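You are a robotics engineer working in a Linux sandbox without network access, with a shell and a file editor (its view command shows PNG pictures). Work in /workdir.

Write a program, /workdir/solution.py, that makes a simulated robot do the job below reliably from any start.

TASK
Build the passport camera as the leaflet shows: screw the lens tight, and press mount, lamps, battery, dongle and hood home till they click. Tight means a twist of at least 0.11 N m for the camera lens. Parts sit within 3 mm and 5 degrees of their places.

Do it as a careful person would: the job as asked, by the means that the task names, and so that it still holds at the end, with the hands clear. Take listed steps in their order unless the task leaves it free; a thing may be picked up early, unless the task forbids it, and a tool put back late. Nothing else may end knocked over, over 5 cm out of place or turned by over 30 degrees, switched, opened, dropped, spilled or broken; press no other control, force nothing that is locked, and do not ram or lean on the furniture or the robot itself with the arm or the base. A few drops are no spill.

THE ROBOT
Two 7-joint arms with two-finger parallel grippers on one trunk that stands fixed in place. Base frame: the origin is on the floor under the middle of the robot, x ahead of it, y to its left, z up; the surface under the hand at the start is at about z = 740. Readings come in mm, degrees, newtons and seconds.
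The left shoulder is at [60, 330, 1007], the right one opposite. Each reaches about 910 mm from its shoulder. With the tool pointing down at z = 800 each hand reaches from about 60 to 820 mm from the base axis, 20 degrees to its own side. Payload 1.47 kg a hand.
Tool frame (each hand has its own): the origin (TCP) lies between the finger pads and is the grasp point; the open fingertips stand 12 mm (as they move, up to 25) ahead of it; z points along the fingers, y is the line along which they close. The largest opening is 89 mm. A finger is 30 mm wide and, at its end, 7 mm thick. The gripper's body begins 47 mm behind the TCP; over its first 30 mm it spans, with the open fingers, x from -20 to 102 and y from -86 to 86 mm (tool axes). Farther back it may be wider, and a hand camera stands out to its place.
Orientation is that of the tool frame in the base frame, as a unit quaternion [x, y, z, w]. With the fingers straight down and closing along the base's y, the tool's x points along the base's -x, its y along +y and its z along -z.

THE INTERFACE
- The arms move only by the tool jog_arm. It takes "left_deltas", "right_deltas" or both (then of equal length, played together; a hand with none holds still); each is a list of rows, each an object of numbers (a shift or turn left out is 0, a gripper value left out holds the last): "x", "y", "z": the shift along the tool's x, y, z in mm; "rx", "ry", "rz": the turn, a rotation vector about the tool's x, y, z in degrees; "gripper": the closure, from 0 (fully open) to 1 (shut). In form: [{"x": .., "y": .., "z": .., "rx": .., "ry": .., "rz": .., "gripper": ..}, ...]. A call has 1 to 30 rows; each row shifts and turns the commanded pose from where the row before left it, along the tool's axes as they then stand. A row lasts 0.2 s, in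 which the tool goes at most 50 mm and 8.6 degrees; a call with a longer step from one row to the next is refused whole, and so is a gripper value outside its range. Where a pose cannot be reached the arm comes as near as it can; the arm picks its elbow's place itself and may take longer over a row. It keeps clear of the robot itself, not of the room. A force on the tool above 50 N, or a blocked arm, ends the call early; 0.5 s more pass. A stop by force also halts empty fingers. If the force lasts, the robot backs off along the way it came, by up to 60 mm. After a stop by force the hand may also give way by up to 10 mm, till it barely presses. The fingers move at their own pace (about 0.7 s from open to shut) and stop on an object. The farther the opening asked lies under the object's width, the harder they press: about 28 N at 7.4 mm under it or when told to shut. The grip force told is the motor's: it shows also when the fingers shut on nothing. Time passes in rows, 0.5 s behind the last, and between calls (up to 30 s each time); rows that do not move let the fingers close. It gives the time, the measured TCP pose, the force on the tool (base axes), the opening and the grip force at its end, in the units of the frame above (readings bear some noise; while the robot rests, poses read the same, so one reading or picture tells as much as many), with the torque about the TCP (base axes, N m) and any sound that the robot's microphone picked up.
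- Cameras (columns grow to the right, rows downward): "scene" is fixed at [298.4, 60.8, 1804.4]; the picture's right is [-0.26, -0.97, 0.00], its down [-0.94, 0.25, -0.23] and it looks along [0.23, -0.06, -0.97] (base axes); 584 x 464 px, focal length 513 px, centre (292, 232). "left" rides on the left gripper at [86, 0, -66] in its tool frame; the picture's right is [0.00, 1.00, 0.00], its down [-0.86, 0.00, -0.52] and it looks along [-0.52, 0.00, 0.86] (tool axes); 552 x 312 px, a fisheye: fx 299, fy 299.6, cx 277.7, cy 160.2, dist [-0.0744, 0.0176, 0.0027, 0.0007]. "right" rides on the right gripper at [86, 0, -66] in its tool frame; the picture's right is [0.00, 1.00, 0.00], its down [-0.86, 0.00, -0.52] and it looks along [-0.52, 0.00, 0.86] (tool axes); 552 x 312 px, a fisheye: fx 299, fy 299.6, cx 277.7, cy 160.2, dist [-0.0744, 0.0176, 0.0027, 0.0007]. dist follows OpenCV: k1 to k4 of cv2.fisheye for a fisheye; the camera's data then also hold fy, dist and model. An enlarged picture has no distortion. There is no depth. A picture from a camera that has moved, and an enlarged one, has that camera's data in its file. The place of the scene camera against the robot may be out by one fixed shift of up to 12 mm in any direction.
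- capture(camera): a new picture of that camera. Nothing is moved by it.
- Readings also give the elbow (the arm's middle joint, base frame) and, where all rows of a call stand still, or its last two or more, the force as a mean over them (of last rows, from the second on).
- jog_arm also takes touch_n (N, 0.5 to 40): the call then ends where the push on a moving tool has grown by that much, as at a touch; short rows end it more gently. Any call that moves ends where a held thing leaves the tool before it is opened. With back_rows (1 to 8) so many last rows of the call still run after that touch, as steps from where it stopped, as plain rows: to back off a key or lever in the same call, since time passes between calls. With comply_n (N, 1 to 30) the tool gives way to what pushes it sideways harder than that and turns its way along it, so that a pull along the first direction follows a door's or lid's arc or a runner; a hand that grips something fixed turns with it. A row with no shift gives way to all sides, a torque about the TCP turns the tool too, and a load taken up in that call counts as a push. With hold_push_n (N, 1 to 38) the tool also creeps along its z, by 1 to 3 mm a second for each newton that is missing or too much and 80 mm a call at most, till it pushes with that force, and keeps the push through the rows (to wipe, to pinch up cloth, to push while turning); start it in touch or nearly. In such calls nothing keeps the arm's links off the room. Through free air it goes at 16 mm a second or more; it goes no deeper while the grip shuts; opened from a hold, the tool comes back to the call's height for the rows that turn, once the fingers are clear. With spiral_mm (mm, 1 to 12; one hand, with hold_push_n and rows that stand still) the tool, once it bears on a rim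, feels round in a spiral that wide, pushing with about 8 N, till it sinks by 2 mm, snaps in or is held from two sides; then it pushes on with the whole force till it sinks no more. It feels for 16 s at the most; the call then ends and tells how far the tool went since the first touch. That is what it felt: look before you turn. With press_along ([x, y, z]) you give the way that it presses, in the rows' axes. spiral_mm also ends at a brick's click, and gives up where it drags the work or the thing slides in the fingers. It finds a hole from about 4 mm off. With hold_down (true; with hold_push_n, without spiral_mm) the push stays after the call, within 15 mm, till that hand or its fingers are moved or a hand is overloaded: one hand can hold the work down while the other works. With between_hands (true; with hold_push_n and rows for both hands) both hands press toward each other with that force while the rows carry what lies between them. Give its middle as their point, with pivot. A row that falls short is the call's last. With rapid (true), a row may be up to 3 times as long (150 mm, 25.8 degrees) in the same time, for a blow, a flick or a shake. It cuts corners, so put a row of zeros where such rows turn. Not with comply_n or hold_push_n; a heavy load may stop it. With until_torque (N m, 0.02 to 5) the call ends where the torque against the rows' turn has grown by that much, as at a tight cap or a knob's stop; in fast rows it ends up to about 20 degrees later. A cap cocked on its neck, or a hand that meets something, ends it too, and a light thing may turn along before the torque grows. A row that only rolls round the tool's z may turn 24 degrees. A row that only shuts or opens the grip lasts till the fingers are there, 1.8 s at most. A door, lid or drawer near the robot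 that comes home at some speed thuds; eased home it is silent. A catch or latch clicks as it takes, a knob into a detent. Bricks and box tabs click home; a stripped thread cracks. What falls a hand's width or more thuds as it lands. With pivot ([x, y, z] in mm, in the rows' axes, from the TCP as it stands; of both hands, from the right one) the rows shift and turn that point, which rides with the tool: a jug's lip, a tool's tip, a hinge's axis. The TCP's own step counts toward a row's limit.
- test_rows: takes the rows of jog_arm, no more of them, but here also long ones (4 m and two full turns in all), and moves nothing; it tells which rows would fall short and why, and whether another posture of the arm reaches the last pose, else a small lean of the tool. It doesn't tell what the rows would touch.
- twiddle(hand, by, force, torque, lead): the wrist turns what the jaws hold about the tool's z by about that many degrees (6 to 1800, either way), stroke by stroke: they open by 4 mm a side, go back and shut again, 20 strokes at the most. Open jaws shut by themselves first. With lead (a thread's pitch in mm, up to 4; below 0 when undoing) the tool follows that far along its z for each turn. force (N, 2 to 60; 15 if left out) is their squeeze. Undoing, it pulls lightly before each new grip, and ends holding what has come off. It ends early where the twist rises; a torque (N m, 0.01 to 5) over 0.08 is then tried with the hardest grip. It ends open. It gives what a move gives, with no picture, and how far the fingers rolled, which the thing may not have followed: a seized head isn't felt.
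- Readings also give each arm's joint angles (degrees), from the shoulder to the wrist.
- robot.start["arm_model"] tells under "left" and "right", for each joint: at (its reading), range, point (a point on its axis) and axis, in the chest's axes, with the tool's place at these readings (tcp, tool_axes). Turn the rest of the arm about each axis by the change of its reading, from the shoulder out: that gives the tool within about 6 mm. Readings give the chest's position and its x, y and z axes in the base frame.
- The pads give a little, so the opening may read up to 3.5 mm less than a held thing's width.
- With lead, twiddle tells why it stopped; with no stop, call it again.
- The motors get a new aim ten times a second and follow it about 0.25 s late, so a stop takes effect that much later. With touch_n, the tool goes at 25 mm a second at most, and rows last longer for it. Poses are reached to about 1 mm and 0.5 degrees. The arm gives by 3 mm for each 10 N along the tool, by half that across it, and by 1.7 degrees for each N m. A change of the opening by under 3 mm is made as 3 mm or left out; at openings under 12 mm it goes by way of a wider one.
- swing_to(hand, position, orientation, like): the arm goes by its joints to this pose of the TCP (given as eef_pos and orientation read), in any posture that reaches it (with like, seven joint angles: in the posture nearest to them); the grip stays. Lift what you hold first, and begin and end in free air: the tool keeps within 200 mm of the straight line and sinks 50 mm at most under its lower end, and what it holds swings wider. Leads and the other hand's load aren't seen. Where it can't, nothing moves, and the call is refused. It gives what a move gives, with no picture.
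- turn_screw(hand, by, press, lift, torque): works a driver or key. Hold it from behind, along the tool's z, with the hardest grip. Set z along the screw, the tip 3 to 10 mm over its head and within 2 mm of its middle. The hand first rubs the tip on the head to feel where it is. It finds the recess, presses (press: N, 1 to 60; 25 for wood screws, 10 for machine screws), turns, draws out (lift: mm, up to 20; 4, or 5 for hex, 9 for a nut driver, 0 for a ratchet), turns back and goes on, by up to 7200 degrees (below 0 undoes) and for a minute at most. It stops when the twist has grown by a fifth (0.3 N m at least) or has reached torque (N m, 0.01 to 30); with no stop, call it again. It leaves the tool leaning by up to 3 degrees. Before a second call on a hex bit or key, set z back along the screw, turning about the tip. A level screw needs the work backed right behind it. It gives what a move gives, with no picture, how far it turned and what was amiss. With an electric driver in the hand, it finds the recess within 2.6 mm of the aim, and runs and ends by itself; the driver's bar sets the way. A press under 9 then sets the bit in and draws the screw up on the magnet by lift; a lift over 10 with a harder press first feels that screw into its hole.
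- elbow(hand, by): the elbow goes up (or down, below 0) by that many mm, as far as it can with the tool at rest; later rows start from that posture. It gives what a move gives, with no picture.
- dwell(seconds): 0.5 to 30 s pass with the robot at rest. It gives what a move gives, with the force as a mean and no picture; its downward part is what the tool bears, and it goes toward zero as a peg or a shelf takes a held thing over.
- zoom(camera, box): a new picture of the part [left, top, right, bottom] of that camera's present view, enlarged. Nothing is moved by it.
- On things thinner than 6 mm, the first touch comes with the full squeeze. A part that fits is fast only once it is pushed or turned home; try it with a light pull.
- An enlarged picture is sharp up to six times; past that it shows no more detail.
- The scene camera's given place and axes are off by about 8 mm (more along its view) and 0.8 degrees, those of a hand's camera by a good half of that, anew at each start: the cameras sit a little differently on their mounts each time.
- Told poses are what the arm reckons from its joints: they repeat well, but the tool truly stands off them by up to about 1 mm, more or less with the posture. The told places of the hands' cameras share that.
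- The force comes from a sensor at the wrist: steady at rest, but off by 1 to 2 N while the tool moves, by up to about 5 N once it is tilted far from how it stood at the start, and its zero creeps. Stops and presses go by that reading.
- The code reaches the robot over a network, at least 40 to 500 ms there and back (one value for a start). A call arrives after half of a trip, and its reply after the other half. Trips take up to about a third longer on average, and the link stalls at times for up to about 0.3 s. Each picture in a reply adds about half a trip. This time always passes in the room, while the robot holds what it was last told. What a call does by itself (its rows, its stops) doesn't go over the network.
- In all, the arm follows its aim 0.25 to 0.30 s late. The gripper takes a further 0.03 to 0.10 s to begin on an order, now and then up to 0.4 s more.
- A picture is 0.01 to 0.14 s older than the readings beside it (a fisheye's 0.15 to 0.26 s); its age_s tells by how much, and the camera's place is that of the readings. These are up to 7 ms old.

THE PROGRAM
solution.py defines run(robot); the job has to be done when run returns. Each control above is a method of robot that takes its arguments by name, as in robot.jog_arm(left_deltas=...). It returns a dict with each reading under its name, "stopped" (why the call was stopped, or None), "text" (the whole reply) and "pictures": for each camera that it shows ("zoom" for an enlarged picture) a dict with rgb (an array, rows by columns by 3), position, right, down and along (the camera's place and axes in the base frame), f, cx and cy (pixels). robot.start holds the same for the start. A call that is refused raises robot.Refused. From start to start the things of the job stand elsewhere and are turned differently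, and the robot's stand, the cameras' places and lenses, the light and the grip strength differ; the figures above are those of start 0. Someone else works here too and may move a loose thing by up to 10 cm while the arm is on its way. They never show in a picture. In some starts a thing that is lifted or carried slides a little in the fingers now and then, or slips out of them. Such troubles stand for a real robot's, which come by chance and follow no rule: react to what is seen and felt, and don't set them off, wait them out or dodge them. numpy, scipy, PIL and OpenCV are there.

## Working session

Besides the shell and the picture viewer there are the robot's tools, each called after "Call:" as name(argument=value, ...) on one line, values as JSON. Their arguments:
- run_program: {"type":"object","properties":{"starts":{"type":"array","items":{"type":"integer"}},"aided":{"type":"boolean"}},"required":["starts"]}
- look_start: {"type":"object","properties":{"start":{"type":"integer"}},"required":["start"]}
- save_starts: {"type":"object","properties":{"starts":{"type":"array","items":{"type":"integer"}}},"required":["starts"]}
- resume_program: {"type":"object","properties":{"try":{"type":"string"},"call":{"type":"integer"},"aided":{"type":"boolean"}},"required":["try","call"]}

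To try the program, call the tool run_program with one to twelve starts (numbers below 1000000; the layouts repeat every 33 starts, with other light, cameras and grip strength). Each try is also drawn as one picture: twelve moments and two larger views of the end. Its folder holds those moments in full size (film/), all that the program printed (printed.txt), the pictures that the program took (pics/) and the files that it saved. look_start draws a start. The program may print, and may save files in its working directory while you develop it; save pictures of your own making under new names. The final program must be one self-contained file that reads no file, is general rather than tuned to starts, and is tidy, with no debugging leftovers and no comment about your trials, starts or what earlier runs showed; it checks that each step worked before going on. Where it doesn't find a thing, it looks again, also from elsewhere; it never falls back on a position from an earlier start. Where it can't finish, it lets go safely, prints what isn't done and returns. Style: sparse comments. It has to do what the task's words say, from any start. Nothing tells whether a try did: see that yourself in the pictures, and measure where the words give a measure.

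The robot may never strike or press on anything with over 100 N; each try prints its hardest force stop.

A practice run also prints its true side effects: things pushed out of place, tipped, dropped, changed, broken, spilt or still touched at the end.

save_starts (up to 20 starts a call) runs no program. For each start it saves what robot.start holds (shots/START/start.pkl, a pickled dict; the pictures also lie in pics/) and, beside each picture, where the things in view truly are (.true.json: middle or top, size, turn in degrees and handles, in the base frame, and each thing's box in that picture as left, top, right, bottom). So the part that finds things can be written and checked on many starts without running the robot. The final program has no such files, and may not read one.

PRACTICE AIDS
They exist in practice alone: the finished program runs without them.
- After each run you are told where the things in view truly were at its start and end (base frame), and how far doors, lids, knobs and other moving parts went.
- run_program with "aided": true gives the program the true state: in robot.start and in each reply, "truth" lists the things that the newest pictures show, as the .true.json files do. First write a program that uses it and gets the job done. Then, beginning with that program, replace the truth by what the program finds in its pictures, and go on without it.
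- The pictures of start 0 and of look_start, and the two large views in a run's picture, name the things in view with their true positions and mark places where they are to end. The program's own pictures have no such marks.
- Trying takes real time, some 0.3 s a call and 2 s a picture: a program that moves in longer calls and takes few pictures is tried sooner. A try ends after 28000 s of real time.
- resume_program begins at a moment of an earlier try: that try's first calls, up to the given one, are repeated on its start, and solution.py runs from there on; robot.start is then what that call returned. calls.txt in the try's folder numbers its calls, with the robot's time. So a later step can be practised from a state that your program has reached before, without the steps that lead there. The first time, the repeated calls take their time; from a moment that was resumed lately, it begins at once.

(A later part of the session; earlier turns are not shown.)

```bash
cd /workdir && cat build.sh && wc -l src/* && cat dev.py && ./build.sh dev.py && ls runs | tail
```

```text
#!/bin/bash
# build.sh [dev file]: concatenates src/p*.py (+ optional dev tail)
cat src/p[0-9]*.py > core.py
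if [ -n "$1" ]; then cat core.py "$@" > solution.py; else cp core.py solution.py; fi
   83 src/p1_base.py
  159 src/p2_shapes.py
  287 src/p3_vision.py
  343 src/p4_world.py
  269 src/p5_plan.py
  199 src/p6_arm.py
  416 src/p7_task.py
 1756 total


# ================================================================ DEV ONLY
import sys, pickle, time, traceback, base64, zlib, builtins
np.set_printoptions(precision=1, suppress=True, linewidth=200)
_LOG = open('log.txt', 'w')
_REC = open('recs.pkl', 'wb')
_D = dict(n=0, t=0, truth=[], recs=[], states={}, depth=0, views=[], job=None)
RESUME = None
_KIND = {'camera housing': 'housing', 'sensor board': 'board', 'lens filter': 'filter', 'lens mount': 'mount', 'camera lens': 'lens', 'lens hood': 'hood', 'iris emitter': 'emitter', 'flash pod': 'pod', 'camera battery': 'battery', 'signing dongle': 'dongle'}
def log(*a): builtins.print(' ' * _D['depth'], *a, file=_LOG, flush=True)
def print(*a):
    log('PRINT', *a); builtins.print(f"[{_D['n']}]", *a)
_BLANK = np.zeros((2, 2, 3), np.uint8)
def enc(o):
    if isinstance(o, Pose): return ('#Pose', o.p, o.R)
    if isinstance(o, Thing): return ('#Thing', enc(o.__dict__))
    if isinstance(o, World): return ('#World', enc(o.__dict__))
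    if isinstance(o, View): return ('#View', enc({k: v for k, v in o.__dict__.items() if k not in ('rgb', 'classes')}))
    if isinstance(o, Arm):
        d = enc({k: v for k, v in o.__dict__.items() if k != 'robot'})
        if d['wide']: d['wide'][1]['shot'] = dict(d['wide'][1]['shot'], rgb=_BLANK)
        return ('#Arm', d)
    if isinstance(o, Job): return ('#Job', enc({k: v for k, v in o.__dict__.items() if k != 'robot'}))
    if isinstance(o, dict): return {k: enc(v) for k, v in o.items()}
    if isinstance(o, (list, tuple)) and not hasattr(o, '_fields'): return type(o)(enc(v) for v in o)
    if hasattr(o, '_fields'): return None
    return o.copy() if isinstance(o, np.ndarray) and o.size < 1000 else o
def dec(o):
    if isinstance(o, tuple) and o and isinstance(o[0], str) and o[0][:1] == '#':
        if o[0] == '#Pose': return Pose(o[1], o[2])
        x = object.__new__(globals()[o[0][1:]]); x.__dict__.update(dec(o[1]))
        if o[0] == '#View':
            x.balance(getattr(x, 'gain', 1))
        if o[0] == '#World':
            x.__dict__.setdefault('letdowns', []); x.leaflet = [('paper', p) for _, p in x.leaflet]
        return x
    if isinstance(o, dict): return {k: dec(v) for k, v in o.items()}
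    if isinstance(o, (list, tuple)): return type(o)(dec(v) for v in o)
    return o
def fmt(o):
    if isinstance(o, Pose):
        y, p = yaw_pitch(o.R)
        return f"<{o.p[0]:.1f},{o.p[1]:.1f},{o.p[2]:.1f} " + (f"y{wrap(y):.0f} p{p:.0f}>" if o.R[2, 2] < -0.3 else f"yaw{bearing(o.R[:,0]):.1f} z{o.R[2,2]:.3f}>")
    if isinstance(o, Thing): return f"{o.kind}{fmt(o.pose)}"
    if isinstance(o, Arm): return o.hand[0].upper()
    if isinstance(o, Plan): return f"Plan({o.cost:.1f} {o.arm.hand[0]} {fmt(o.grip)} w{o.width} o{o.opening:.0f} -> {fmt(o.goal)})"
    if isinstance(o, (View, Job, World)): return ''
    if isinstance(o, (float, np.floating)): return f"{o:.2f}"
    if isinstance(o, (list, tuple)): return '(' + ' '.join(fmt(v) for v in o[:6]) + ')'
    return str(o).replace('\n', ' ')[:70]
def true_near(kind, p):
    c = [t for t in _D['truth'] if _KIND.get(t['name']) == kind]
    if not c: return ''
    t = min(c, key=lambda t: norm(np.array(t['centre']) - p))
    return f"TRUE {t['centre']} yaw{t['yaw']} tilt{t['tilt']} z{t['foot_top_z']}"
_call = Arm.call
def call(self, name, **k):
    _D['n'] += 1
    rows = k.get(self.hand + '_deltas')
    d = f"{len(rows)}r" + ''.join(f" g{(1 - r['gripper']) * OPEN:.0f}" for r in rows if 'gripper' in r) if rows else ''
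    d += ''.join(f" {a}={fmt(b)}" for a, b in k.items() if 'deltas' not in a and a not in ('hand', 'like', 'press_along', 'orientation', 'camera'))
    orig = getattr(self.robot, name); got = []
    class R:
        Refused = self.robot.Refused
    def f(**kk):
        got.append(orig(**kk)); return got[0]
    rb = self.robot; r = R(); setattr(r, name, f); self.robot = r
    try:
        return _call(self, name, **k)
    finally:
        self.robot = rb
        if got:
            r = got[0]; _D['t'] = r.get('time_s', _D['t']); _D['last'] = r
            if r.get('truth'):
                for t in r['truth']:
                    old = [o for o in _D['truth'] if o['name'] == t['name']]
                    if len(old) < sum(o['name'] == t['name'] for o in r['truth']) or (t['name'] in ('flash pod', 'iris emitter') and _D.get('names') != [o['name'] for o in r['truth']]): continue
                    o = min(old, key=lambda o: norm(np.subtract(o['centre'], t['centre'])))
                    dd = norm(np.subtract(o['centre'], t['centre']))
                    if (self.held is None or t['name'] == 'camera housing' or dd > 9) and (dd > 5 or t['name'] == 'camera housing' and dd > 1.8 or abs(t['tilt'] - o['tilt']) > 8) and not (self.held and norm(t['centre'] - (self.pose @ self.held.pose)(POINTS[self.held.kind].mean(0))) < 14):
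                        log(f"!! MOVED {t['name']} {o['centre']} yaw{o['yaw']} -> {t['centre']} yaw{t['yaw']} tilt{t['tilt']}")
                _D['truth'] = r['truth']; _D['names'] = [o['name'] for o in r['truth']]
            h = self.hand
            s = ''
            if h + '_eef_pos' in r:
                s = f"{fmt(self.pose)} w{self.width} F{r[h + '_ft_force']}"
                if name in ('swing_to', 'twiddle') or abs(self.joints[[2, 4]]).max() > 60 or abs(self.joints[6]) > 140: s += f" J{np.round(self.joints).astype(int)}"
            known = ('time_s', 'left_', 'right_', 'chest', 'truth', 'left joints', 'right joints')
            extra = ' | '.join(l.strip() for l in r.get('text', '').split('\n') if l.strip() and not l.strip().startswith(known)) if name not in ('zoom', 'capture') else ''
            extra = extra.replace("the force on the tool changed by as much as was asked; the commanded pose now lies on the row's line, as far along as the tool got", 'TOUCH')
            extra = re.sub(r'stops so far[^|]*\|?|; the commanded pose is now the measured one|stopped in row |\((left|right) hand\)', '', extra)
            log(f"#{_D['n']} {_D['t']:.0f}s {h[0].upper()} {name} {d} => {s} {extra[:330]}")
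        else: log(f"#{_D['n']} {name} {d} REFUSED")
Arm.call = call
_look = Arm.look
def look(self, *a, **k):
    v = _look(self, *a, **k); v.hand = self.hand; v.n = _D['n']; v.offset = self.offset; v.owner = self.hand; v.width = self.width; _D['views'].append(v); return v
Arm.look = look
def trace(owner, name, after=None, record=False, quiet=False):
    f = getattr(owner, name, None) if owner else globals().get(name)
    if f is None: return
    def g(*a, **k):
        if not quiet: log(f"{name}({' '.join(fmt(x) for x in a)})")
        rec = None
        if record:
            job = _D['job']; rec = dict(name=name, n=_D['n'], args=enc(a[1:]), job=enc(job) if job else None, truth=_D['truth']); nv = len(_D['views'])
        _D['depth'] += 1; t0 = time.process_time(); out = None
        try:
            out = f(*a, **k)
            if out is not None or after: log(f"{name + ' ' if quiet else ''}-> {fmt(out)} {after(out, *a) if after else ''}" + (f" cpu{time.process_time() - t0:.1f}" if time.process_time() - t0 > 1.5 else ''))
            return out
        except Setback as e:
            log(f"SETBACK in {name}: {e}"); raise
        except Exception:
            log(traceback.format_exc()); raise
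        finally:
            _D['depth'] -= 1
            if rec:
                rec.update(views=enc(_D['views'][nv:]), out=enc(out), after=enc(_D['job']), truth_after=_D['truth']); pickle.dump(rec, _REC); _REC.flush(); del _D['views'][nv:]
    setattr(owner, name, g) if owner else globals().__setitem__(name, g)
def _survey(out, job, *a):
    w = job.world
    return f"housing {fmt(w.housing)} loose " + ' '.join(f"{t.kind[:3]}({t.middle[0]:.0f},{t.middle[1]:.0f}):{t.score:.2f}" for t in w.loose) + f" clutter {len(w.clutter)}"
trace(Job, 'survey', _survey, True)
trace(Job, 'examine', lambda o, j, arm, t, *a: fmt(t) + true_near(t.kind, t.pose.p), True)
trace(Job, 'sight', lambda o, j, arm, *a: f"hold {fmt(arm.held.pose)} at {fmt(arm.pose @ arm.held.pose)} {true_near(arm.held.kind, arm.pose.p)} housing {fmt(j.world.housing)} {true_near('housing', 0)}", True)
trace(Job, 'press', None, True)
trace(Job, 'screw', None, True)
trace(Arm, 'enclosed')
trace(Job, 'choose', quiet=True)
for n in ('drag', 'draw_near', 'take', 'set_down', 'put_aside', 'insert', 'empty_hands', 'park', 'prepare'): trace(Job, n)
trace(Arm, 'calibrate', lambda o, a: f"{fmt(a.offset.p)} {rotvec(a.offset.R)}")
_fp = fit_pose
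def fit_pose(view, kind, pose, *a, **k):
    out = _fp(view, kind, pose, *a, **k)
    if _D.get('live') and sys._getframe(1).f_code.co_name != 'refined': log(f"fit {kind} moved {out[0].p - pose.p} turn {rotvec(out[0].R @ pose.R.T)} share {out[1]:.2f}")
    return out
_install = Job.install
def install(self):
    _D['states'][_D['n']] = enc(self); pickle.dump(dict(states=_D['states']), open('log.pkl', 'wb'))
    kind, place = self.pending or max(self.remaining()[0], key=lambda item: self.world.housing(item[1])[0])
    log(f"==== INSTALL {kind} {np.round(place)} after call {_D['n']}")
    _install(self)
    log(f"==== DONE {kind}", true_near(kind, self.world.housing(place)), 'want', self.world.housing(place), true_near('housing', 0))
Job.install = install
_init = Job.__init__
def init(self, robot):
    _D['job'] = self; _D['live'] = True
    if RESUME:
        n, st = pickle.loads(zlib.decompress(base64.b64decode(RESUME)))
        self.__dict__.update(dec(st).__dict__); _D['n'] = n; self.robot = robot
        self.sounds = Counter(self.sounds)
        for a in self.arms: a.robot = robot; a.sounds = self.sounds
        def once(): del self.survey, self.empty_hands
        self.survey = once; self.empty_hands = lambda: None
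    else: _init(self, robot)
Job.__init__ = init
_enc = enc
def enc(o):
    if isinstance(o, Job): return ('#Job', _enc({k: v for k, v in o.__dict__.items() if k != 'robot' and not callable(v)}))
    return _enc(o)
_run = run
def run(robot):
    try: _run(robot)
    except BaseException:
        log(traceback.format_exc()); builtins.print(traceback.format_exc()[-250:])
    finally:
        import resource; log('maxrss', resource.getrusage(0).ru_maxrss // 1024)
        builtins.print('calls', _D['n'], 'time', _D['t'])
022_start13
022_start16
023_start0
023_start12
023_start13
023_start16
024_start12
024_start13
024_start16
024_start7
```

```bash
cd /workdir && cat src/p7*
```

```text
# ---------------------------------------------------------------- the job

class Job:
    def __init__(self, robot):
        self.sounds = Counter()
        self.arms = [Arm(robot, hand, self.sounds) for hand in HANDS]
        self.world = World()
        self.rounds = 0
        self.pending = None
        self.retried = []
        self.silent = []

    # ---- getting about

    def travel(self, arm, goal, opening=None):
        for other in self.arms:
            if other is not arm and other.aim.p[1] * SIDE[other.hand] < 200 + max(goal.p[1] * SIDE[other.hand], 60):
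                self.park(other)
        self.cross(arm, goal, opening)

    def cross(self, arm, goal, opening=None):
        """Goes to the goal, by way of the usual posture if need be."""
        if not (arm.contorted and norm(goal.p - arm.aim.p) > 80):
            with suppress(Shortfall):
                return self.fly(arm, goal, opening)
        rest = np.array([520, 280 * SIDE[arm.hand], 1000.0])
        try:
            self.fly(arm, Pose(rest, arm.aim.R))
        except Shortfall:
            arm.rise(rest[2] - arm.pose.p[2])
        with suppress(Setback):
            arm.swing(Pose(rest, pointing(0)))
        self.fly(arm, goal, opening)

    def fly(self, arm, goal, opening=None):
        points = hand_points(round(max(arm.width, opening or 0)))
        if arm.held:
            outline_points = arm.held.pose(POINTS[arm.held.kind][::3])
            points = np.vstack([points, np.c_[outline_points, np.zeros(len(outline_points))]])
        corners = route(arm, arm.aim, goal, points, self.world.obstacles())
        if opening is not None and norm(corners[0].p - arm.aim.p) > 3 and arm.aim.p[2] < TABLE + 100:
            arm.move(corners.pop(0))
        arm.move(*corners, opening=opening)

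    def park(self, arm):
        side = SIDE[arm.hand]
        if arm.aim.p[1] * side < 520 or arm.aim.p[0] > 400:
            self.cross(arm, Pose(np.array([330, 530 * side, 960.0]), pointing(30 * side)))

    def stations(self, arm):
        """The poses to look over the table from; others in each round."""
        shift = [(0, 0), (25, -70), (-25, 60), (10, -120)][self.rounds % 4]
        return [Pose(np.array([x, y * SIDE[arm.hand], 1080.0]), pointing(0, 31 if x < 600 else 36))
                for x, y in np.add([(380, 230), (530, 290), (670, 230)], shift)]

    def prepare(self):
        arms = [arm for arm in self.arms if arm.offset is None]
        for arm in sorted(arms, key=lambda arm: -arm.pose.p[1] * SIDE[arm.hand]):
            arm.swing(self.stations(arm)[0])
        for arm in arms:
            arm.calibrate()

    def survey(self):
        views = []
        for arm in self.arms:
            stations, own = self.stations(arm), []
            if self.world.housing:
                self.travel(arm, stations[0], OPEN)
            for pose in stations:
                arm.move(pose, opening=OPEN)
                own.append(arm.look())
            if arm.gain is None:
                arm.gain = white_balance(own)
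                for view in own:
                    view.balance(arm.gain)
            views += own
        self.world.update(views)

    # ---- taking a part

    def choose(self, thing, place, takers):
        """A plan to seat the thing, or to set it down at a better spot first; and whether it seats."""
        world = self.world
        seat = world.housing @ at(*place)
        if not (toppled(thing.kind, thing.pose.R) or thing.leaning):
            direct = plan_seating(takers, thing, seat, world)
            if direct is None or direct.cost > 13:
                relay = plan_relay(self.arms, takers, thing, seat, world)
                if relay and (direct is None or relay.cost + 1 < direct.cost):
                    return relay, False
            if direct:
                return direct, True
        return plan_rescue(reachable_grips(takers, thing, world, rescue_grips), thing, world), False

    def examine(self, arm, thing):
        """Finds from close by how the thing lies; true if that took looks from other sides too."""
        world, views, guesses = self.world, [], []
        middle, start = thing.middle, arm.aim
        for turn in (0, 100, -100, 55, -55, 30, -30):
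            if turn:
                pose = at(*middle, turn) @ at(*-middle) @ start
                if strain(arm, pose, arm.width, near(world.obstacles(), middle), 0) == np.inf:
                    continue
                self.cross(arm, pose)
            views.append(arm.look(middle, 0.5 * np.ptp(POINTS[thing.kind], axis=0).max() + 30))
            found = world.guesses(views[-1], thing)
            guesses += found
            clear = found[0].plain and all(found[0].score - rival.score > 0.1 for rival in found[1:])
            if clear and not turn or len(views) == 3 or max(guess.score for guess in guesses) < 0.3:
                break
        world.settle(thing, views, guesses)
        return len(views) > 1

    def drag(self, thing):
        """Draws a thing that can't be gripped where it lies into free room, with the fingertips on its top."""
        top = np.append(thing.middle[:2], thing.pose(POINTS[thing.kind])[:, 2].max())
        plan = plan_touch(self.arms, top, 0, self.world, thing)
        if plan:
            arm = plan.arm
            self.travel(arm, plan.grip.moved(15 * UP), 0)
            if arm.feel(plan.grip.moved((thing.bottom - top[2] - 2) * UP), 2):
                arm.push(4, np.tile(way_out(self.world, thing) / 12, (12, 1)))
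            arm.rise(35)

    def take(self, thing, place):
        """Grips the thing; returns the plan and whether that leads to the seat."""
        world = self.world
        plan = (None if toppled(thing.kind, thing.pose.R) else self.choose(thing, place, self.arms)[0]) or plan_touch(self.arms, thing.middle + 15 * UP, 40, world, thing)
        if plan is None:
            raise Setback(f"the {thing.kind} is out of reach")
        for _ in range(3):
            arm = plan.arm
            self.travel(arm, plan.grip.moved(LOOK_RISE * UP), plan.opening)
            thorough = self.examine(arm, thing)
            plan, seats = self.choose(thing, place, [arm])
            if plan is None:
                plan, seats = self.choose(thing, place, [other for other in self.arms if other is not arm])
            if plan is None:
                self.drag(thing)
                raise Setback(f"there was no room to take the {thing.kind}")
            above = plan.grip.moved(LOOK_RISE * UP)
            if plan.arm is arm and (thorough or norm(above.p - arm.aim.p) < 14 and norm(rotvec(above.R @ arm.aim.R.T)) < 20):
                break
        arm = plan.arm
        self.travel(arm, above, plan.opening)
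        if arm.feel(plan.grip, 4, 5):
            if arm.pose.p[2] > plan.grip.p[2] + 3:
                arm.failed.append(plan.grip)
                if sum(norm(pose.p - plan.grip.p) < 30 for pose in arm.failed) > 1:
                    arm.rise(35)
                    self.drag(thing)
                raise Setback(f"the fingers met something over the {thing.kind}")
            arm.follow([arm.aim.moved(1.5 * UP)])
        arm.grip(plan.width - 8)
        if abs(arm.width - plan.width) > 1.6:
            arm.failed.append(plan.grip)
            arm.grip(plan.opening)
            raise Setback(f"the fingers missed the {thing.kind}")
        arm.held = Thing(thing.kind, centred(arm.pose, thing))
        world.loose.remove(thing)
        return plan, seats

    def set_down(self, arm, goal):
        """Lowers the held thing onto the table and lets go."""
        tool = goal @ arm.held.pose.inv()
        self.travel(arm, tool.moved(30 * UP))
        if not arm.feel(tool.moved(10 * UP), 4, 5):
            arm.feel(tool.moved(-3 * UP), 1.5)
        kind = arm.held.kind
        self.world.loose.append(Thing(kind, standing(kind, squared(kind, goal.R, UP), Thing(kind, goal).middle, TABLE)))
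        arm.release(14)
        arm.rise(35)

    def put_aside(self, arm):
        thing = Thing(arm.held.kind, arm.aim @ arm.held.pose)
        plan = plan_rescue([Plan(0, arm, arm.aim, arm.width, arm.width, None)], thing, self.world)
        if plan is None:
            raise Setback("no room to set the part down")
        self.set_down(arm, plan.goal)

    def empty_hands(self):
        for arm in self.arms:
            if arm.pose.p[2] < TABLE + 150:
                arm.rise(25)
            try:
                if arm.held:
                    self.put_aside(arm)
            except Setback:
                if arm.held:
                    arm.feel(arm.aim.moved((TABLE - 3 - Thing(arm.held.kind, arm.aim @ arm.held.pose).bottom) * UP), 2)
                    arm.release(14)
                arm.rise(35)

    # ---- seating a part

    def clicks_due(self):
        return sum(kind in CLICKING for kind, _ in self.world.seated) - len(self.silent)

    def sight(self, arm, place):
        """With the part over its seat: finds it in the fingers and gives the pose that it is to take."""
        world, kind = self.world, arm.held.kind
        view = arm.look(world.housing(place) + (PARTS[kind].rim + 8) * UP, 62)
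        spread = [2, 0.4, 1, 0.3, 0.2 if kind == "dongle" else 2, 0.3]
        held, share = refit(view, kind, view.tool @ arm.held.pose, spread, axes=view.tool.R,
                            behind=world.pieces(world.assembly()) + view.front)
        if share < 0.2:
            raise Setback(f"the {kind} has shifted in the fingers")
        arm.held.pose = view.tool.inv() @ held
        seat = world.find_seat(view, place, PARTS[kind].base, Thing(kind, held).pieces())
        if is_round(kind):
            return Pose(seat.p, rot(*np.degrees(np.cross(held.R[:, 2], UP))) @ held.R)
        return Pose(seat.p, seat.R if seat.R[:, 0] @ held.R[:, 0] > 0 else seat.R @ rot(z=180))

    def lower(self, arm, home, radius):
        """Lowers the held part toward this pose of the tool and feels round; true once it is in its seat."""
        kind = arm.held.kind
        part, clicks = PARTS[kind], arm.clicks + (kind in CLICKING)

        def higher_than(height):
            return not (kind in CLICKING and arm.clicks >= clicks) and arm.pose.p[2] - home.p[2] > height

        arm.move(home.moved((part.rim + 7) * UP))
        if kind == "lens":
            # A lens that meets its thread while gripped pries the mount loose, so it is let go just before.
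            if arm.feel(home.moved(part.drop * UP), 1.5) and higher_than(part.drop + 0.5):
                arm.push(4)
                arm.rub(radius)
            return not higher_than(part.rim + 2)
        arm.feel(home.moved(-3 * UP), 1.5)
        arm.push(5)
        if higher_than(part.catch + 1.2):
            arm.push_straight(4)
            arm.rub(radius)
        arm.push_straight(8)
        arm.push_home(home, clicks, *(14, 20) if kind in CLICKING else ())
        return not higher_than((part.rim + part.catch) / 2) or arm.enclosed()

    def insert(self, arm, goal, place):
        """Brings the held part into its seat."""
        kind = arm.held.kind
        rim = PARTS[kind].rim
        for radius in (2, 2.5, 3.5, 4):
            self.travel(arm, (goal @ arm.held.pose.inv()).moved(max(rim + 11, 52 - place[2]) * UP))
            goal = self.sight(arm, place)
            home = goal @ arm.held.pose.inv()
            if self.lower(arm, home, radius):
                return
            # It stood on the rim, which tells how far it has slid in the fingers.
            slide = np.clip(arm.pose.p[2] - home.p[2] - rim - 1.5, 0, 6)
            arm.held.pose = arm.held.pose.moved(-slide * arm.pose.R[2])
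            arm.rise(10)
        raise Setback(f"the {kind} does not go into its seat")

    def draw_near(self, arm):
        """With the board on its pins: draws the housing closer if no hand could stand upright over the lens."""
        lens = Pose(self.world.housing([*CENTRE, 90]), pointing(0))
        best = max(self.arms, key=lambda arm: spare_reach(arm, lens))
        lack, way = 18 - spare_reach(best, lens), (best.shoulder - lens.p) * FLAT
        if lack > 0:
            start = arm.pose.p
            arm.feel(arm.aim.moved(min(lack + 8, 40) * way / norm(way)), 2, 25)
            self.world.housing = self.world.housing.moved((arm.pose.p - start) * FLAT)
            arm.push_straight(2)

    def bring(self, kind, place):
        """Fetches a part, by way of a better spot if need be, and lets it go in its seat."""
        world = self.world
        for _ in range(4):
            things = [t for t in world.loose if t.kind == kind]
            if not things:
                raise Setback(f"no {kind} is in sight")
            thing = max(things, key=lambda t: t.middle[0] + 1000 * min(t.score, 0.3) + 10 * world.level(t.middle))
            world.letdowns.append(copy(thing))
            plan, seats = self.take(thing, place)
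            world.letdowns.pop()
            if seats:
                break
            self.set_down(plan.arm, plan.goal)
        else:
            raise Setback(f"the {kind} cannot be brought to its seat")
        arm = plan.arm
        self.insert(arm, plan.goal, place)
        if kind == "board":
            self.draw_near(arm)
        world.seated.append((kind, place))
        self.pending = kind, place
        arm.release(7)
        arm.rise(TABLE + place[2] + POINTS[kind][:, 2].max() + 18 - (arm.pose.p[2] - tip(arm.width)))

    # ---- making it fast

    def press(self, kind, place, hard=False):
        """Presses a part with the fingertips till all has clicked; gives how far above home it then stands."""
        world, part = self.world, PARTS[kind]
        opening, face = part.press
        seat = world.housing(place)
        plan = plan_touch(self.arms, seat + face * UP, opening, world)
        if plan is None:
            raise Setback(f"no way to press the {kind}")
        arm = plan.arm
        self.travel(arm, plan.grip.moved(25 * UP), opening)
        home = plan.grip.moved((world.find_seat(arm.look(seat, 85), place, None).p - seat) * FLAT)
        arm.move(home.moved((part.rim + 5) * UP))
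        if arm.feel(home.moved(-4 * UP), 1.5):
            arm.push(5)
            if arm.pose.p[2] - home.p[2] > part.catch + 1.5 and kind not in CLICKING:
                arm.rub(3)
        height = arm.pose.p[2] - home.p[2]
        if -2.5 < height < part.rim + 1.5:
            arm.push_home(home, self.clicks_due(), 10, 18, 24, 28, 32, 35, 38, 38)
            if hard and arm.clicks < self.clicks_due() and arm.pose.p[2] > home.p[2] - 1.5:
                arm.shove()
            height = max(arm.pose.p[2] - home.p[2], 0)
        arm.rise(25)
        if not -2.5 < height < (part.rim + 3 if kind == "lens" else (part.rim + part.catch) / 2):
            self.unseat(kind, place)
        return height

    def unseat(self, kind, place):
        self.world.seated.remove((kind, place))
        self.pending = None
        raise Setback(f"the {kind} is not in its seat")

    def screw(self, place):
        """Screws the lens with a light, well centred grip, which spares the mount; true once it is tight."""
        centre = self.world.housing([*CENTRE, 70])
        arm = min(self.arms, key=lambda arm: norm(arm.aim.p - centre) - 200 * min(spare_reach(arm, Pose(centre + 25 * UP, pointing(0))), 5))
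        outward = bearing(centre - arm.shoulder)
        self.travel(arm, Pose(centre + 50 * UP, pointing(outward - 45)), 56)
        centre[:2] = self.world.find_seat(arm.look(centre, 62), place, "lens").p[:2]
        arm.move(Pose(centre + 45 * UP, pointing(outward - 45)))
        if arm.feel(Pose(centre, pointing(outward - 45)), 4, 5):
            raise Setback("the fingers met something beside the lens")
        for turn in (-45, 45):
            arm.move(Pose(centre, pointing(outward + turn)), opening=54)
            arm.grip(0)
            across_pads = arm.pose.R[:, 1] * FLAT
            centre = centre + across_pads * (across_pads @ (arm.pose.p - centre))
            arm.grip(54)
        for _ in range(5):
            arm.move(Pose(centre, pointing(outward + 45)), opening=54)
            tight = arm.twiddle(600, 0.18)
            if tight:
                break
        arm.rise(55)
        return tight

    def fasten(self, kind, place):
        """Sees to it that the part last brought is home, and that all before it still are."""
        if kind not in CLICKING:
            self.press(kind, place)
        if kind == "lens":
            tight, down = self.screw(place), self.press(kind, place) < 2
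            if not (tight or down):
                self.unseat(kind, place)
            if not (tight and down):
                raise Setback("the lens is not screwed tight")
        stack = [step for step in self.world.seated if step[1][:2] == CENTRE]
        others = [step for step in self.world.seated if step not in stack[:-1] and self.sounds["pop"]]
        others.sort(key=lambda step: norm(np.subtract(step[1], place)))
        for rank, step in enumerate([(kind, place)] * 2 + others):
            if self.arms[0].clicks >= self.clicks_due():
                return
            self.press(*step, hard=rank == 1)
        if self.arms[0].clicks < self.clicks_due() and kind in CLICKING and (kind, place) not in self.retried:
            self.retried.append((kind, place))
            self.unseat(kind, place)
        self.silent += [kind if kind in CLICKING else "mount"] * (self.clicks_due() - self.arms[0].clicks)

    # ---- the whole

    def remaining(self):
        """The parts still to go on, step by step."""
        return [[self.pending]] * bool(self.pending) + self.world.steps_left()

    def install(self):
        step = max(self.remaining()[0], key=lambda item: self.world.housing(item[1])[0])
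        if not self.pending:
            self.bring(*step)
        self.fasten(*step)
        self.pending = None

    def build(self):
        setbacks = 0
        while self.remaining() and setbacks < 7 and self.rounds < 30:
            try:
                self.empty_hands()
                self.prepare()
                self.survey()
                while self.remaining():
                    self.install()
                    setbacks = 0
            except (Setback, ValueError, cv2.error) as setback:
                print(f"Looking again: {setback}")
                setbacks += 1
            self.rounds += 1

    def finish(self):
        self.empty_hands()
        for arm in self.arms:
            try:
                if self.world.housing:
                    self.park(arm)
            except Setback:
                arm.rise(100)
        undone = [f"fit the {kind}" for step in self.remaining() for kind, _ in step]
        undone += [f"click the {kind} home" for kind in self.silent]
        print("Not done: " + ", ".join(undone) if undone else "The camera is built.")


def run(robot):
    job = Job(robot)
    job.build()
    job.finish()
```

Call:
run_program(starts=[1,2,3,5], aided=true)

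```text
start 1: the program ran to its end; ended at 967 s after 453 calls; force stops 1, the hardest at 50 N; side effects: none; picture: runs/025_start1/film.png
truly, at the start (base frame, mm): camera housing middle [636.0, 12.0, 760.0], turned -80.0 degrees; sensor board middle [583.0, 191.0, 756.0], turned -90.0 degrees; lens filter middle [487.0, -15.0, 745.0], turned -112.0 degrees; lens mount middle [694.0, 299.0, 747.0], turned 51.0 degrees; camera lens middle [429.0, 177.0, 762.0], turned 158.0 degrees; lens hood middle [466.0, 326.0, 752.0], turned -139.0 degrees; iris emitter middle [476.0, -363.0, 750.0], turned 98.0 degrees; flash pod middle [649.0, -250.0, 750.0], turned 39.0 degrees; flash pod middle [488.0, -153.0, 750.0], turned 67.0 degrees; flash pod middle [504.0, -100.0, 750.0], turned 111.0 degrees; iris emitter middle [638.0, -165.0, 750.0], turned -57.0 degrees; flash pod middle [511.0, -194.0, 750.0], turned -176.0 degrees; flash pod middle [673.0, -385.0, 750.0], turned 68.0 degrees; flash pod middle [568.0, -225.0, 750.0], turned 41.0 degrees; camera battery middle [828.0, -261.0, 751.0], turned -17.0 degrees; signing dongle middle [742.0, -354.0, 746.0], turned -125.0 degrees
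truly, at the end (base frame, mm): camera housing middle [636.0, 12.0, 760.0], turned -80.0 degrees; sensor board middle [631.0, 41.0, 772.0], turned -78.0 degrees; lens filter middle [630.0, 41.0, 783.0], turned -109.0 degrees; lens mount middle [631.0, 41.0, 777.0], turned 101.0 degrees; camera lens middle [631.0, 41.0, 800.0], turned 165.0 degrees; lens hood middle [631.0, 41.0, 827.0], turned -169.0 degrees; iris emitter middle [621.0, 100.0, 777.0], turned 143.0 degrees; flash pod middle [680.0, 7.0, 777.0], turned 69.0 degrees; flash pod middle [582.0, 76.0, 777.0], turned 83.0 degrees; flash pod middle [596.0, -8.0, 777.0], turned 111.0 degrees; iris emitter middle [641.0, -18.0, 777.0], turned -57.0 degrees; flash pod middle [666.0, 90.0, 777.0], turned -146.0 degrees; flash pod middle [690.0, 51.0, 777.0], turned 98.0 degrees; flash pod middle [572.0, 31.0, 777.0], turned 71.0 degrees; camera battery middle [680.0, -70.0, 777.0], turned 100.0 degrees; signing dongle middle [606.0, -83.0, 788.0], turned 100.0 degrees
[160] Looking again: the pod is not where it was
[293] Looking again: there was no room to take the battery
[453] The camera is built.
calls 453 time 966.7

start 2: the program ran to its end; ended at 875 s after 410 calls; force stops 1, the hardest at 50 N; side effects: none; picture: runs/025_start2/film.png
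truly, at the start (base frame, mm): camera housing middle [596.0, -93.0, 760.0], turned -11.0 degrees; sensor board middle [626.0, 68.0, 756.0], turned -86.0 degrees; lens filter middle [574.0, 152.0, 745.0], turned -3.0 degrees; lens mount middle [738.0, 309.0, 747.0], turned 100.0 degrees; camera lens middle [850.0, 248.0, 762.0], turned -72.0 degrees; lens hood middle [569.0, 302.0, 752.0], turned -42.0 degrees; iris emitter middle [402.0, -404.0, 750.0], turned -73.0 degrees; flash pod middle [783.0, -474.0, 750.0], turned -55.0 degrees; flash pod middle [658.0, -348.0, 750.0], turned -48.0 degrees; flash pod middle [569.0, -449.0, 750.0], turned -72.0 degrees; iris emitter middle [473.0, -226.0, 750.0], turned 25.0 degrees; flash pod middle [710.0, 63.0, 750.0], turned -35.0 degrees; flash pod middle [581.0, -269.0, 750.0], turned 153.0 degrees; flash pod middle [831.0, -406.0, 750.0], turned -165.0 degrees; camera battery middle [738.0, -290.0, 751.0], turned -159.0 degrees; signing dongle middle [628.0, -293.0, 746.0], turned -9.0 degrees
truly, at the end (base frame, mm): camera housing middle [596.0, -92.0, 760.0], turned -11.0 degrees; sensor board middle [566.0, -87.0, 772.0], turned -11.0 degrees; lens filter middle [566.0, -87.0, 783.0], turned -35.0 degrees; lens mount middle [567.0, -87.0, 777.0], turned -11.0 degrees; camera lens middle [567.0, -87.0, 801.0], turned -103.0 degrees; lens hood middle [567.0, -87.0, 827.0], turned -87.0 degrees; iris emitter middle [508.0, -75.0, 777.0], turned -27.0 degrees; flash pod middle [600.0, -136.0, 777.0], turned -27.0 degrees; flash pod middle [556.0, -146.0, 777.0], turned -33.0 degrees; flash pod middle [517.0, -120.0, 777.0], turned -28.0 degrees; iris emitter middle [626.0, -98.0, 777.0], turned 40.0 degrees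; flash pod middle [578.0, -28.0, 777.0], turned -52.0 degrees; flash pod middle [533.0, -37.0, 777.0], turned -178.0 degrees; flash pod middle [616.0, -53.0, 777.0], turned -136.0 degrees; camera battery middle [688.0, -79.0, 777.0], turned 169.0 degrees; signing dongle middle [674.0, -153.0, 788.0], turned 169.0 degrees
[410] The camera is built.
calls 410 time 874.7

start 3: the program ran to its end; ended at 810 s after 388 calls; force stops 0; side effects: none; picture: runs/025_start3/film.png
truly, at the start (base frame, mm): camera housing middle [664.0, 126.0, 760.0], turned -96.0 degrees; sensor board middle [633.0, 388.0, 756.0], turned -111.0 degrees; lens filter middle [747.0, 305.0, 745.0], turned -135.0 degrees; lens mount middle [470.0, 237.0, 747.0], turned -18.0 degrees; camera lens middle [550.0, 399.0, 762.0], turned -171.0 degrees; lens hood middle [774.0, 559.0, 752.0], turned 168.0 degrees; iris emitter middle [512.0, -122.0, 750.0], turned -27.0 degrees; flash pod middle [589.0, -41.0, 750.0], turned 180.0 degrees; flash pod middle [811.0, -193.0, 750.0], turned -115.0 degrees; flash pod middle [606.0, -109.0, 750.0], turned -35.0 degrees; iris emitter middle [685.0, -138.0, 750.0], turned -19.0 degrees; flash pod middle [662.0, 290.0, 750.0], turned -132.0 degrees; flash pod middle [871.0, -85.0, 750.0], turned 15.0 degrees; flash pod middle [522.0, -3.0, 750.0], turned 71.0 degrees; camera battery middle [478.0, 89.0, 751.0], turned 26.0 degrees; signing dongle middle [502.0, -203.0, 746.0], turned -153.0 degrees
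truly, at the end (base frame, mm): camera housing middle [664.0, 126.0, 760.0], turned -96.0 degrees; sensor board middle [667.0, 157.0, 772.0], turned -96.0 degrees; lens filter middle [668.0, 156.0, 783.0], turned -149.0 degrees; lens mount middle [668.0, 156.0, 777.0], turned -96.0 degrees; camera lens middle [668.0, 156.0, 801.0], turned 162.0 degrees; lens hood middle [668.0, 156.0, 827.0], turned 138.0 degrees; iris emitter middle [661.0, 97.0, 777.0], turned 2.0 degrees; flash pod middle [621.0, 119.0, 777.0], turned -166.0 degrees; flash pod middle [714.0, 194.0, 777.0], turned -84.0 degrees; flash pod middle [630.0, 203.0, 777.0], turned -20.0 degrees; iris emitter middle [674.0, 216.0, 777.0], turned -4.0 degrees; flash pod middle [705.0, 110.0, 777.0], turned -147.0 degrees; flash pod middle [727.0, 150.0, 777.0], turned 30.0 degrees; flash pod middle [608.0, 163.0, 777.0], turned 89.0 degrees; camera battery middle [685.0, 36.0, 777.0], turned 84.0 degrees; signing dongle middle [611.0, 44.0, 788.0], turned 84.0 degrees
[388] The camera is built.
calls 388 time 810.4

start 5: the program ran to its end; ended at 1129 s after 508 calls; force stops 1, the hardest at 50 N; side effects: none; picture: runs/025_start5/film.png
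truly, at the start (base frame, mm): camera housing middle [530.0, 20.0, 760.0], turned 173.0 degrees; sensor board middle [757.0, 196.0, 756.0], turned -88.0 degrees; lens filter middle [719.0, -176.0, 745.0], turned -110.0 degrees; lens mount middle [677.0, 211.0, 747.0], turned 124.0 degrees; camera lens middle [603.0, 379.0, 762.0], turned -113.0 degrees; lens hood middle [875.0, 248.0, 752.0], turned 51.0 degrees; iris emitter middle [764.0, -53.0, 750.0], turned 177.0 degrees; flash pod middle [769.0, -449.0, 750.0], turned -143.0 degrees; flash pod middle [698.0, -490.0, 750.0], turned 71.0 degrees; flash pod middle [737.0, -390.0, 750.0], turned 166.0 degrees; iris emitter middle [669.0, -394.0, 750.0], turned 128.0 degrees; flash pod middle [508.0, -330.0, 750.0], turned 40.0 degrees; flash pod middle [473.0, -246.0, 750.0], turned -10.0 degrees; flash pod middle [592.0, -412.0, 750.0], turned 81.0 degrees; camera battery middle [906.0, -301.0, 751.0], turned -151.0 degrees; signing dongle middle [553.0, -144.0, 746.0], turned -110.0 degrees
truly, at the end (base frame, mm): camera housing middle [530.0, 20.0, 760.0], turned 173.0 degrees; sensor board middle [560.0, 16.0, 772.0], turned 173.0 degrees; lens filter middle [560.0, 17.0, 783.0], turned -95.0 degrees; lens mount middle [560.0, 17.0, 777.0], turned 173.0 degrees; camera lens middle [560.0, 17.0, 801.0], turned -139.0 degrees; lens hood middle [560.0, 17.0, 827.0], turned 22.0 degrees; iris emitter middle [620.0, 9.0, 777.0], turned -168.0 degrees; flash pod middle [607.0, 53.0, 777.0], turned -98.0 degrees; flash pod middle [568.0, 76.0, 777.0], turned 130.0 degrees; flash pod middle [597.0, -31.0, 777.0], turned -148.0 degrees; iris emitter middle [500.0, 24.0, 777.0], turned 174.0 degrees; flash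 pod middle [523.0, 64.0, 777.0], turned 70.0 degrees; flash pod middle [513.0, -20.0, 777.0], turned 6.0 degrees; flash pod middle [553.0, -43.0, 777.0], turned 126.0 degrees; camera battery middle [439.0, 2.0, 777.0], turned 173.0 degrees; signing dongle middle [448.0, 76.0, 788.0], turned 173.0 degrees
[160] Looking again: the pod is not where it was
[369] Looking again: the left hand did not get there
[508] The camera is built.
calls 508 time 1128.7
```

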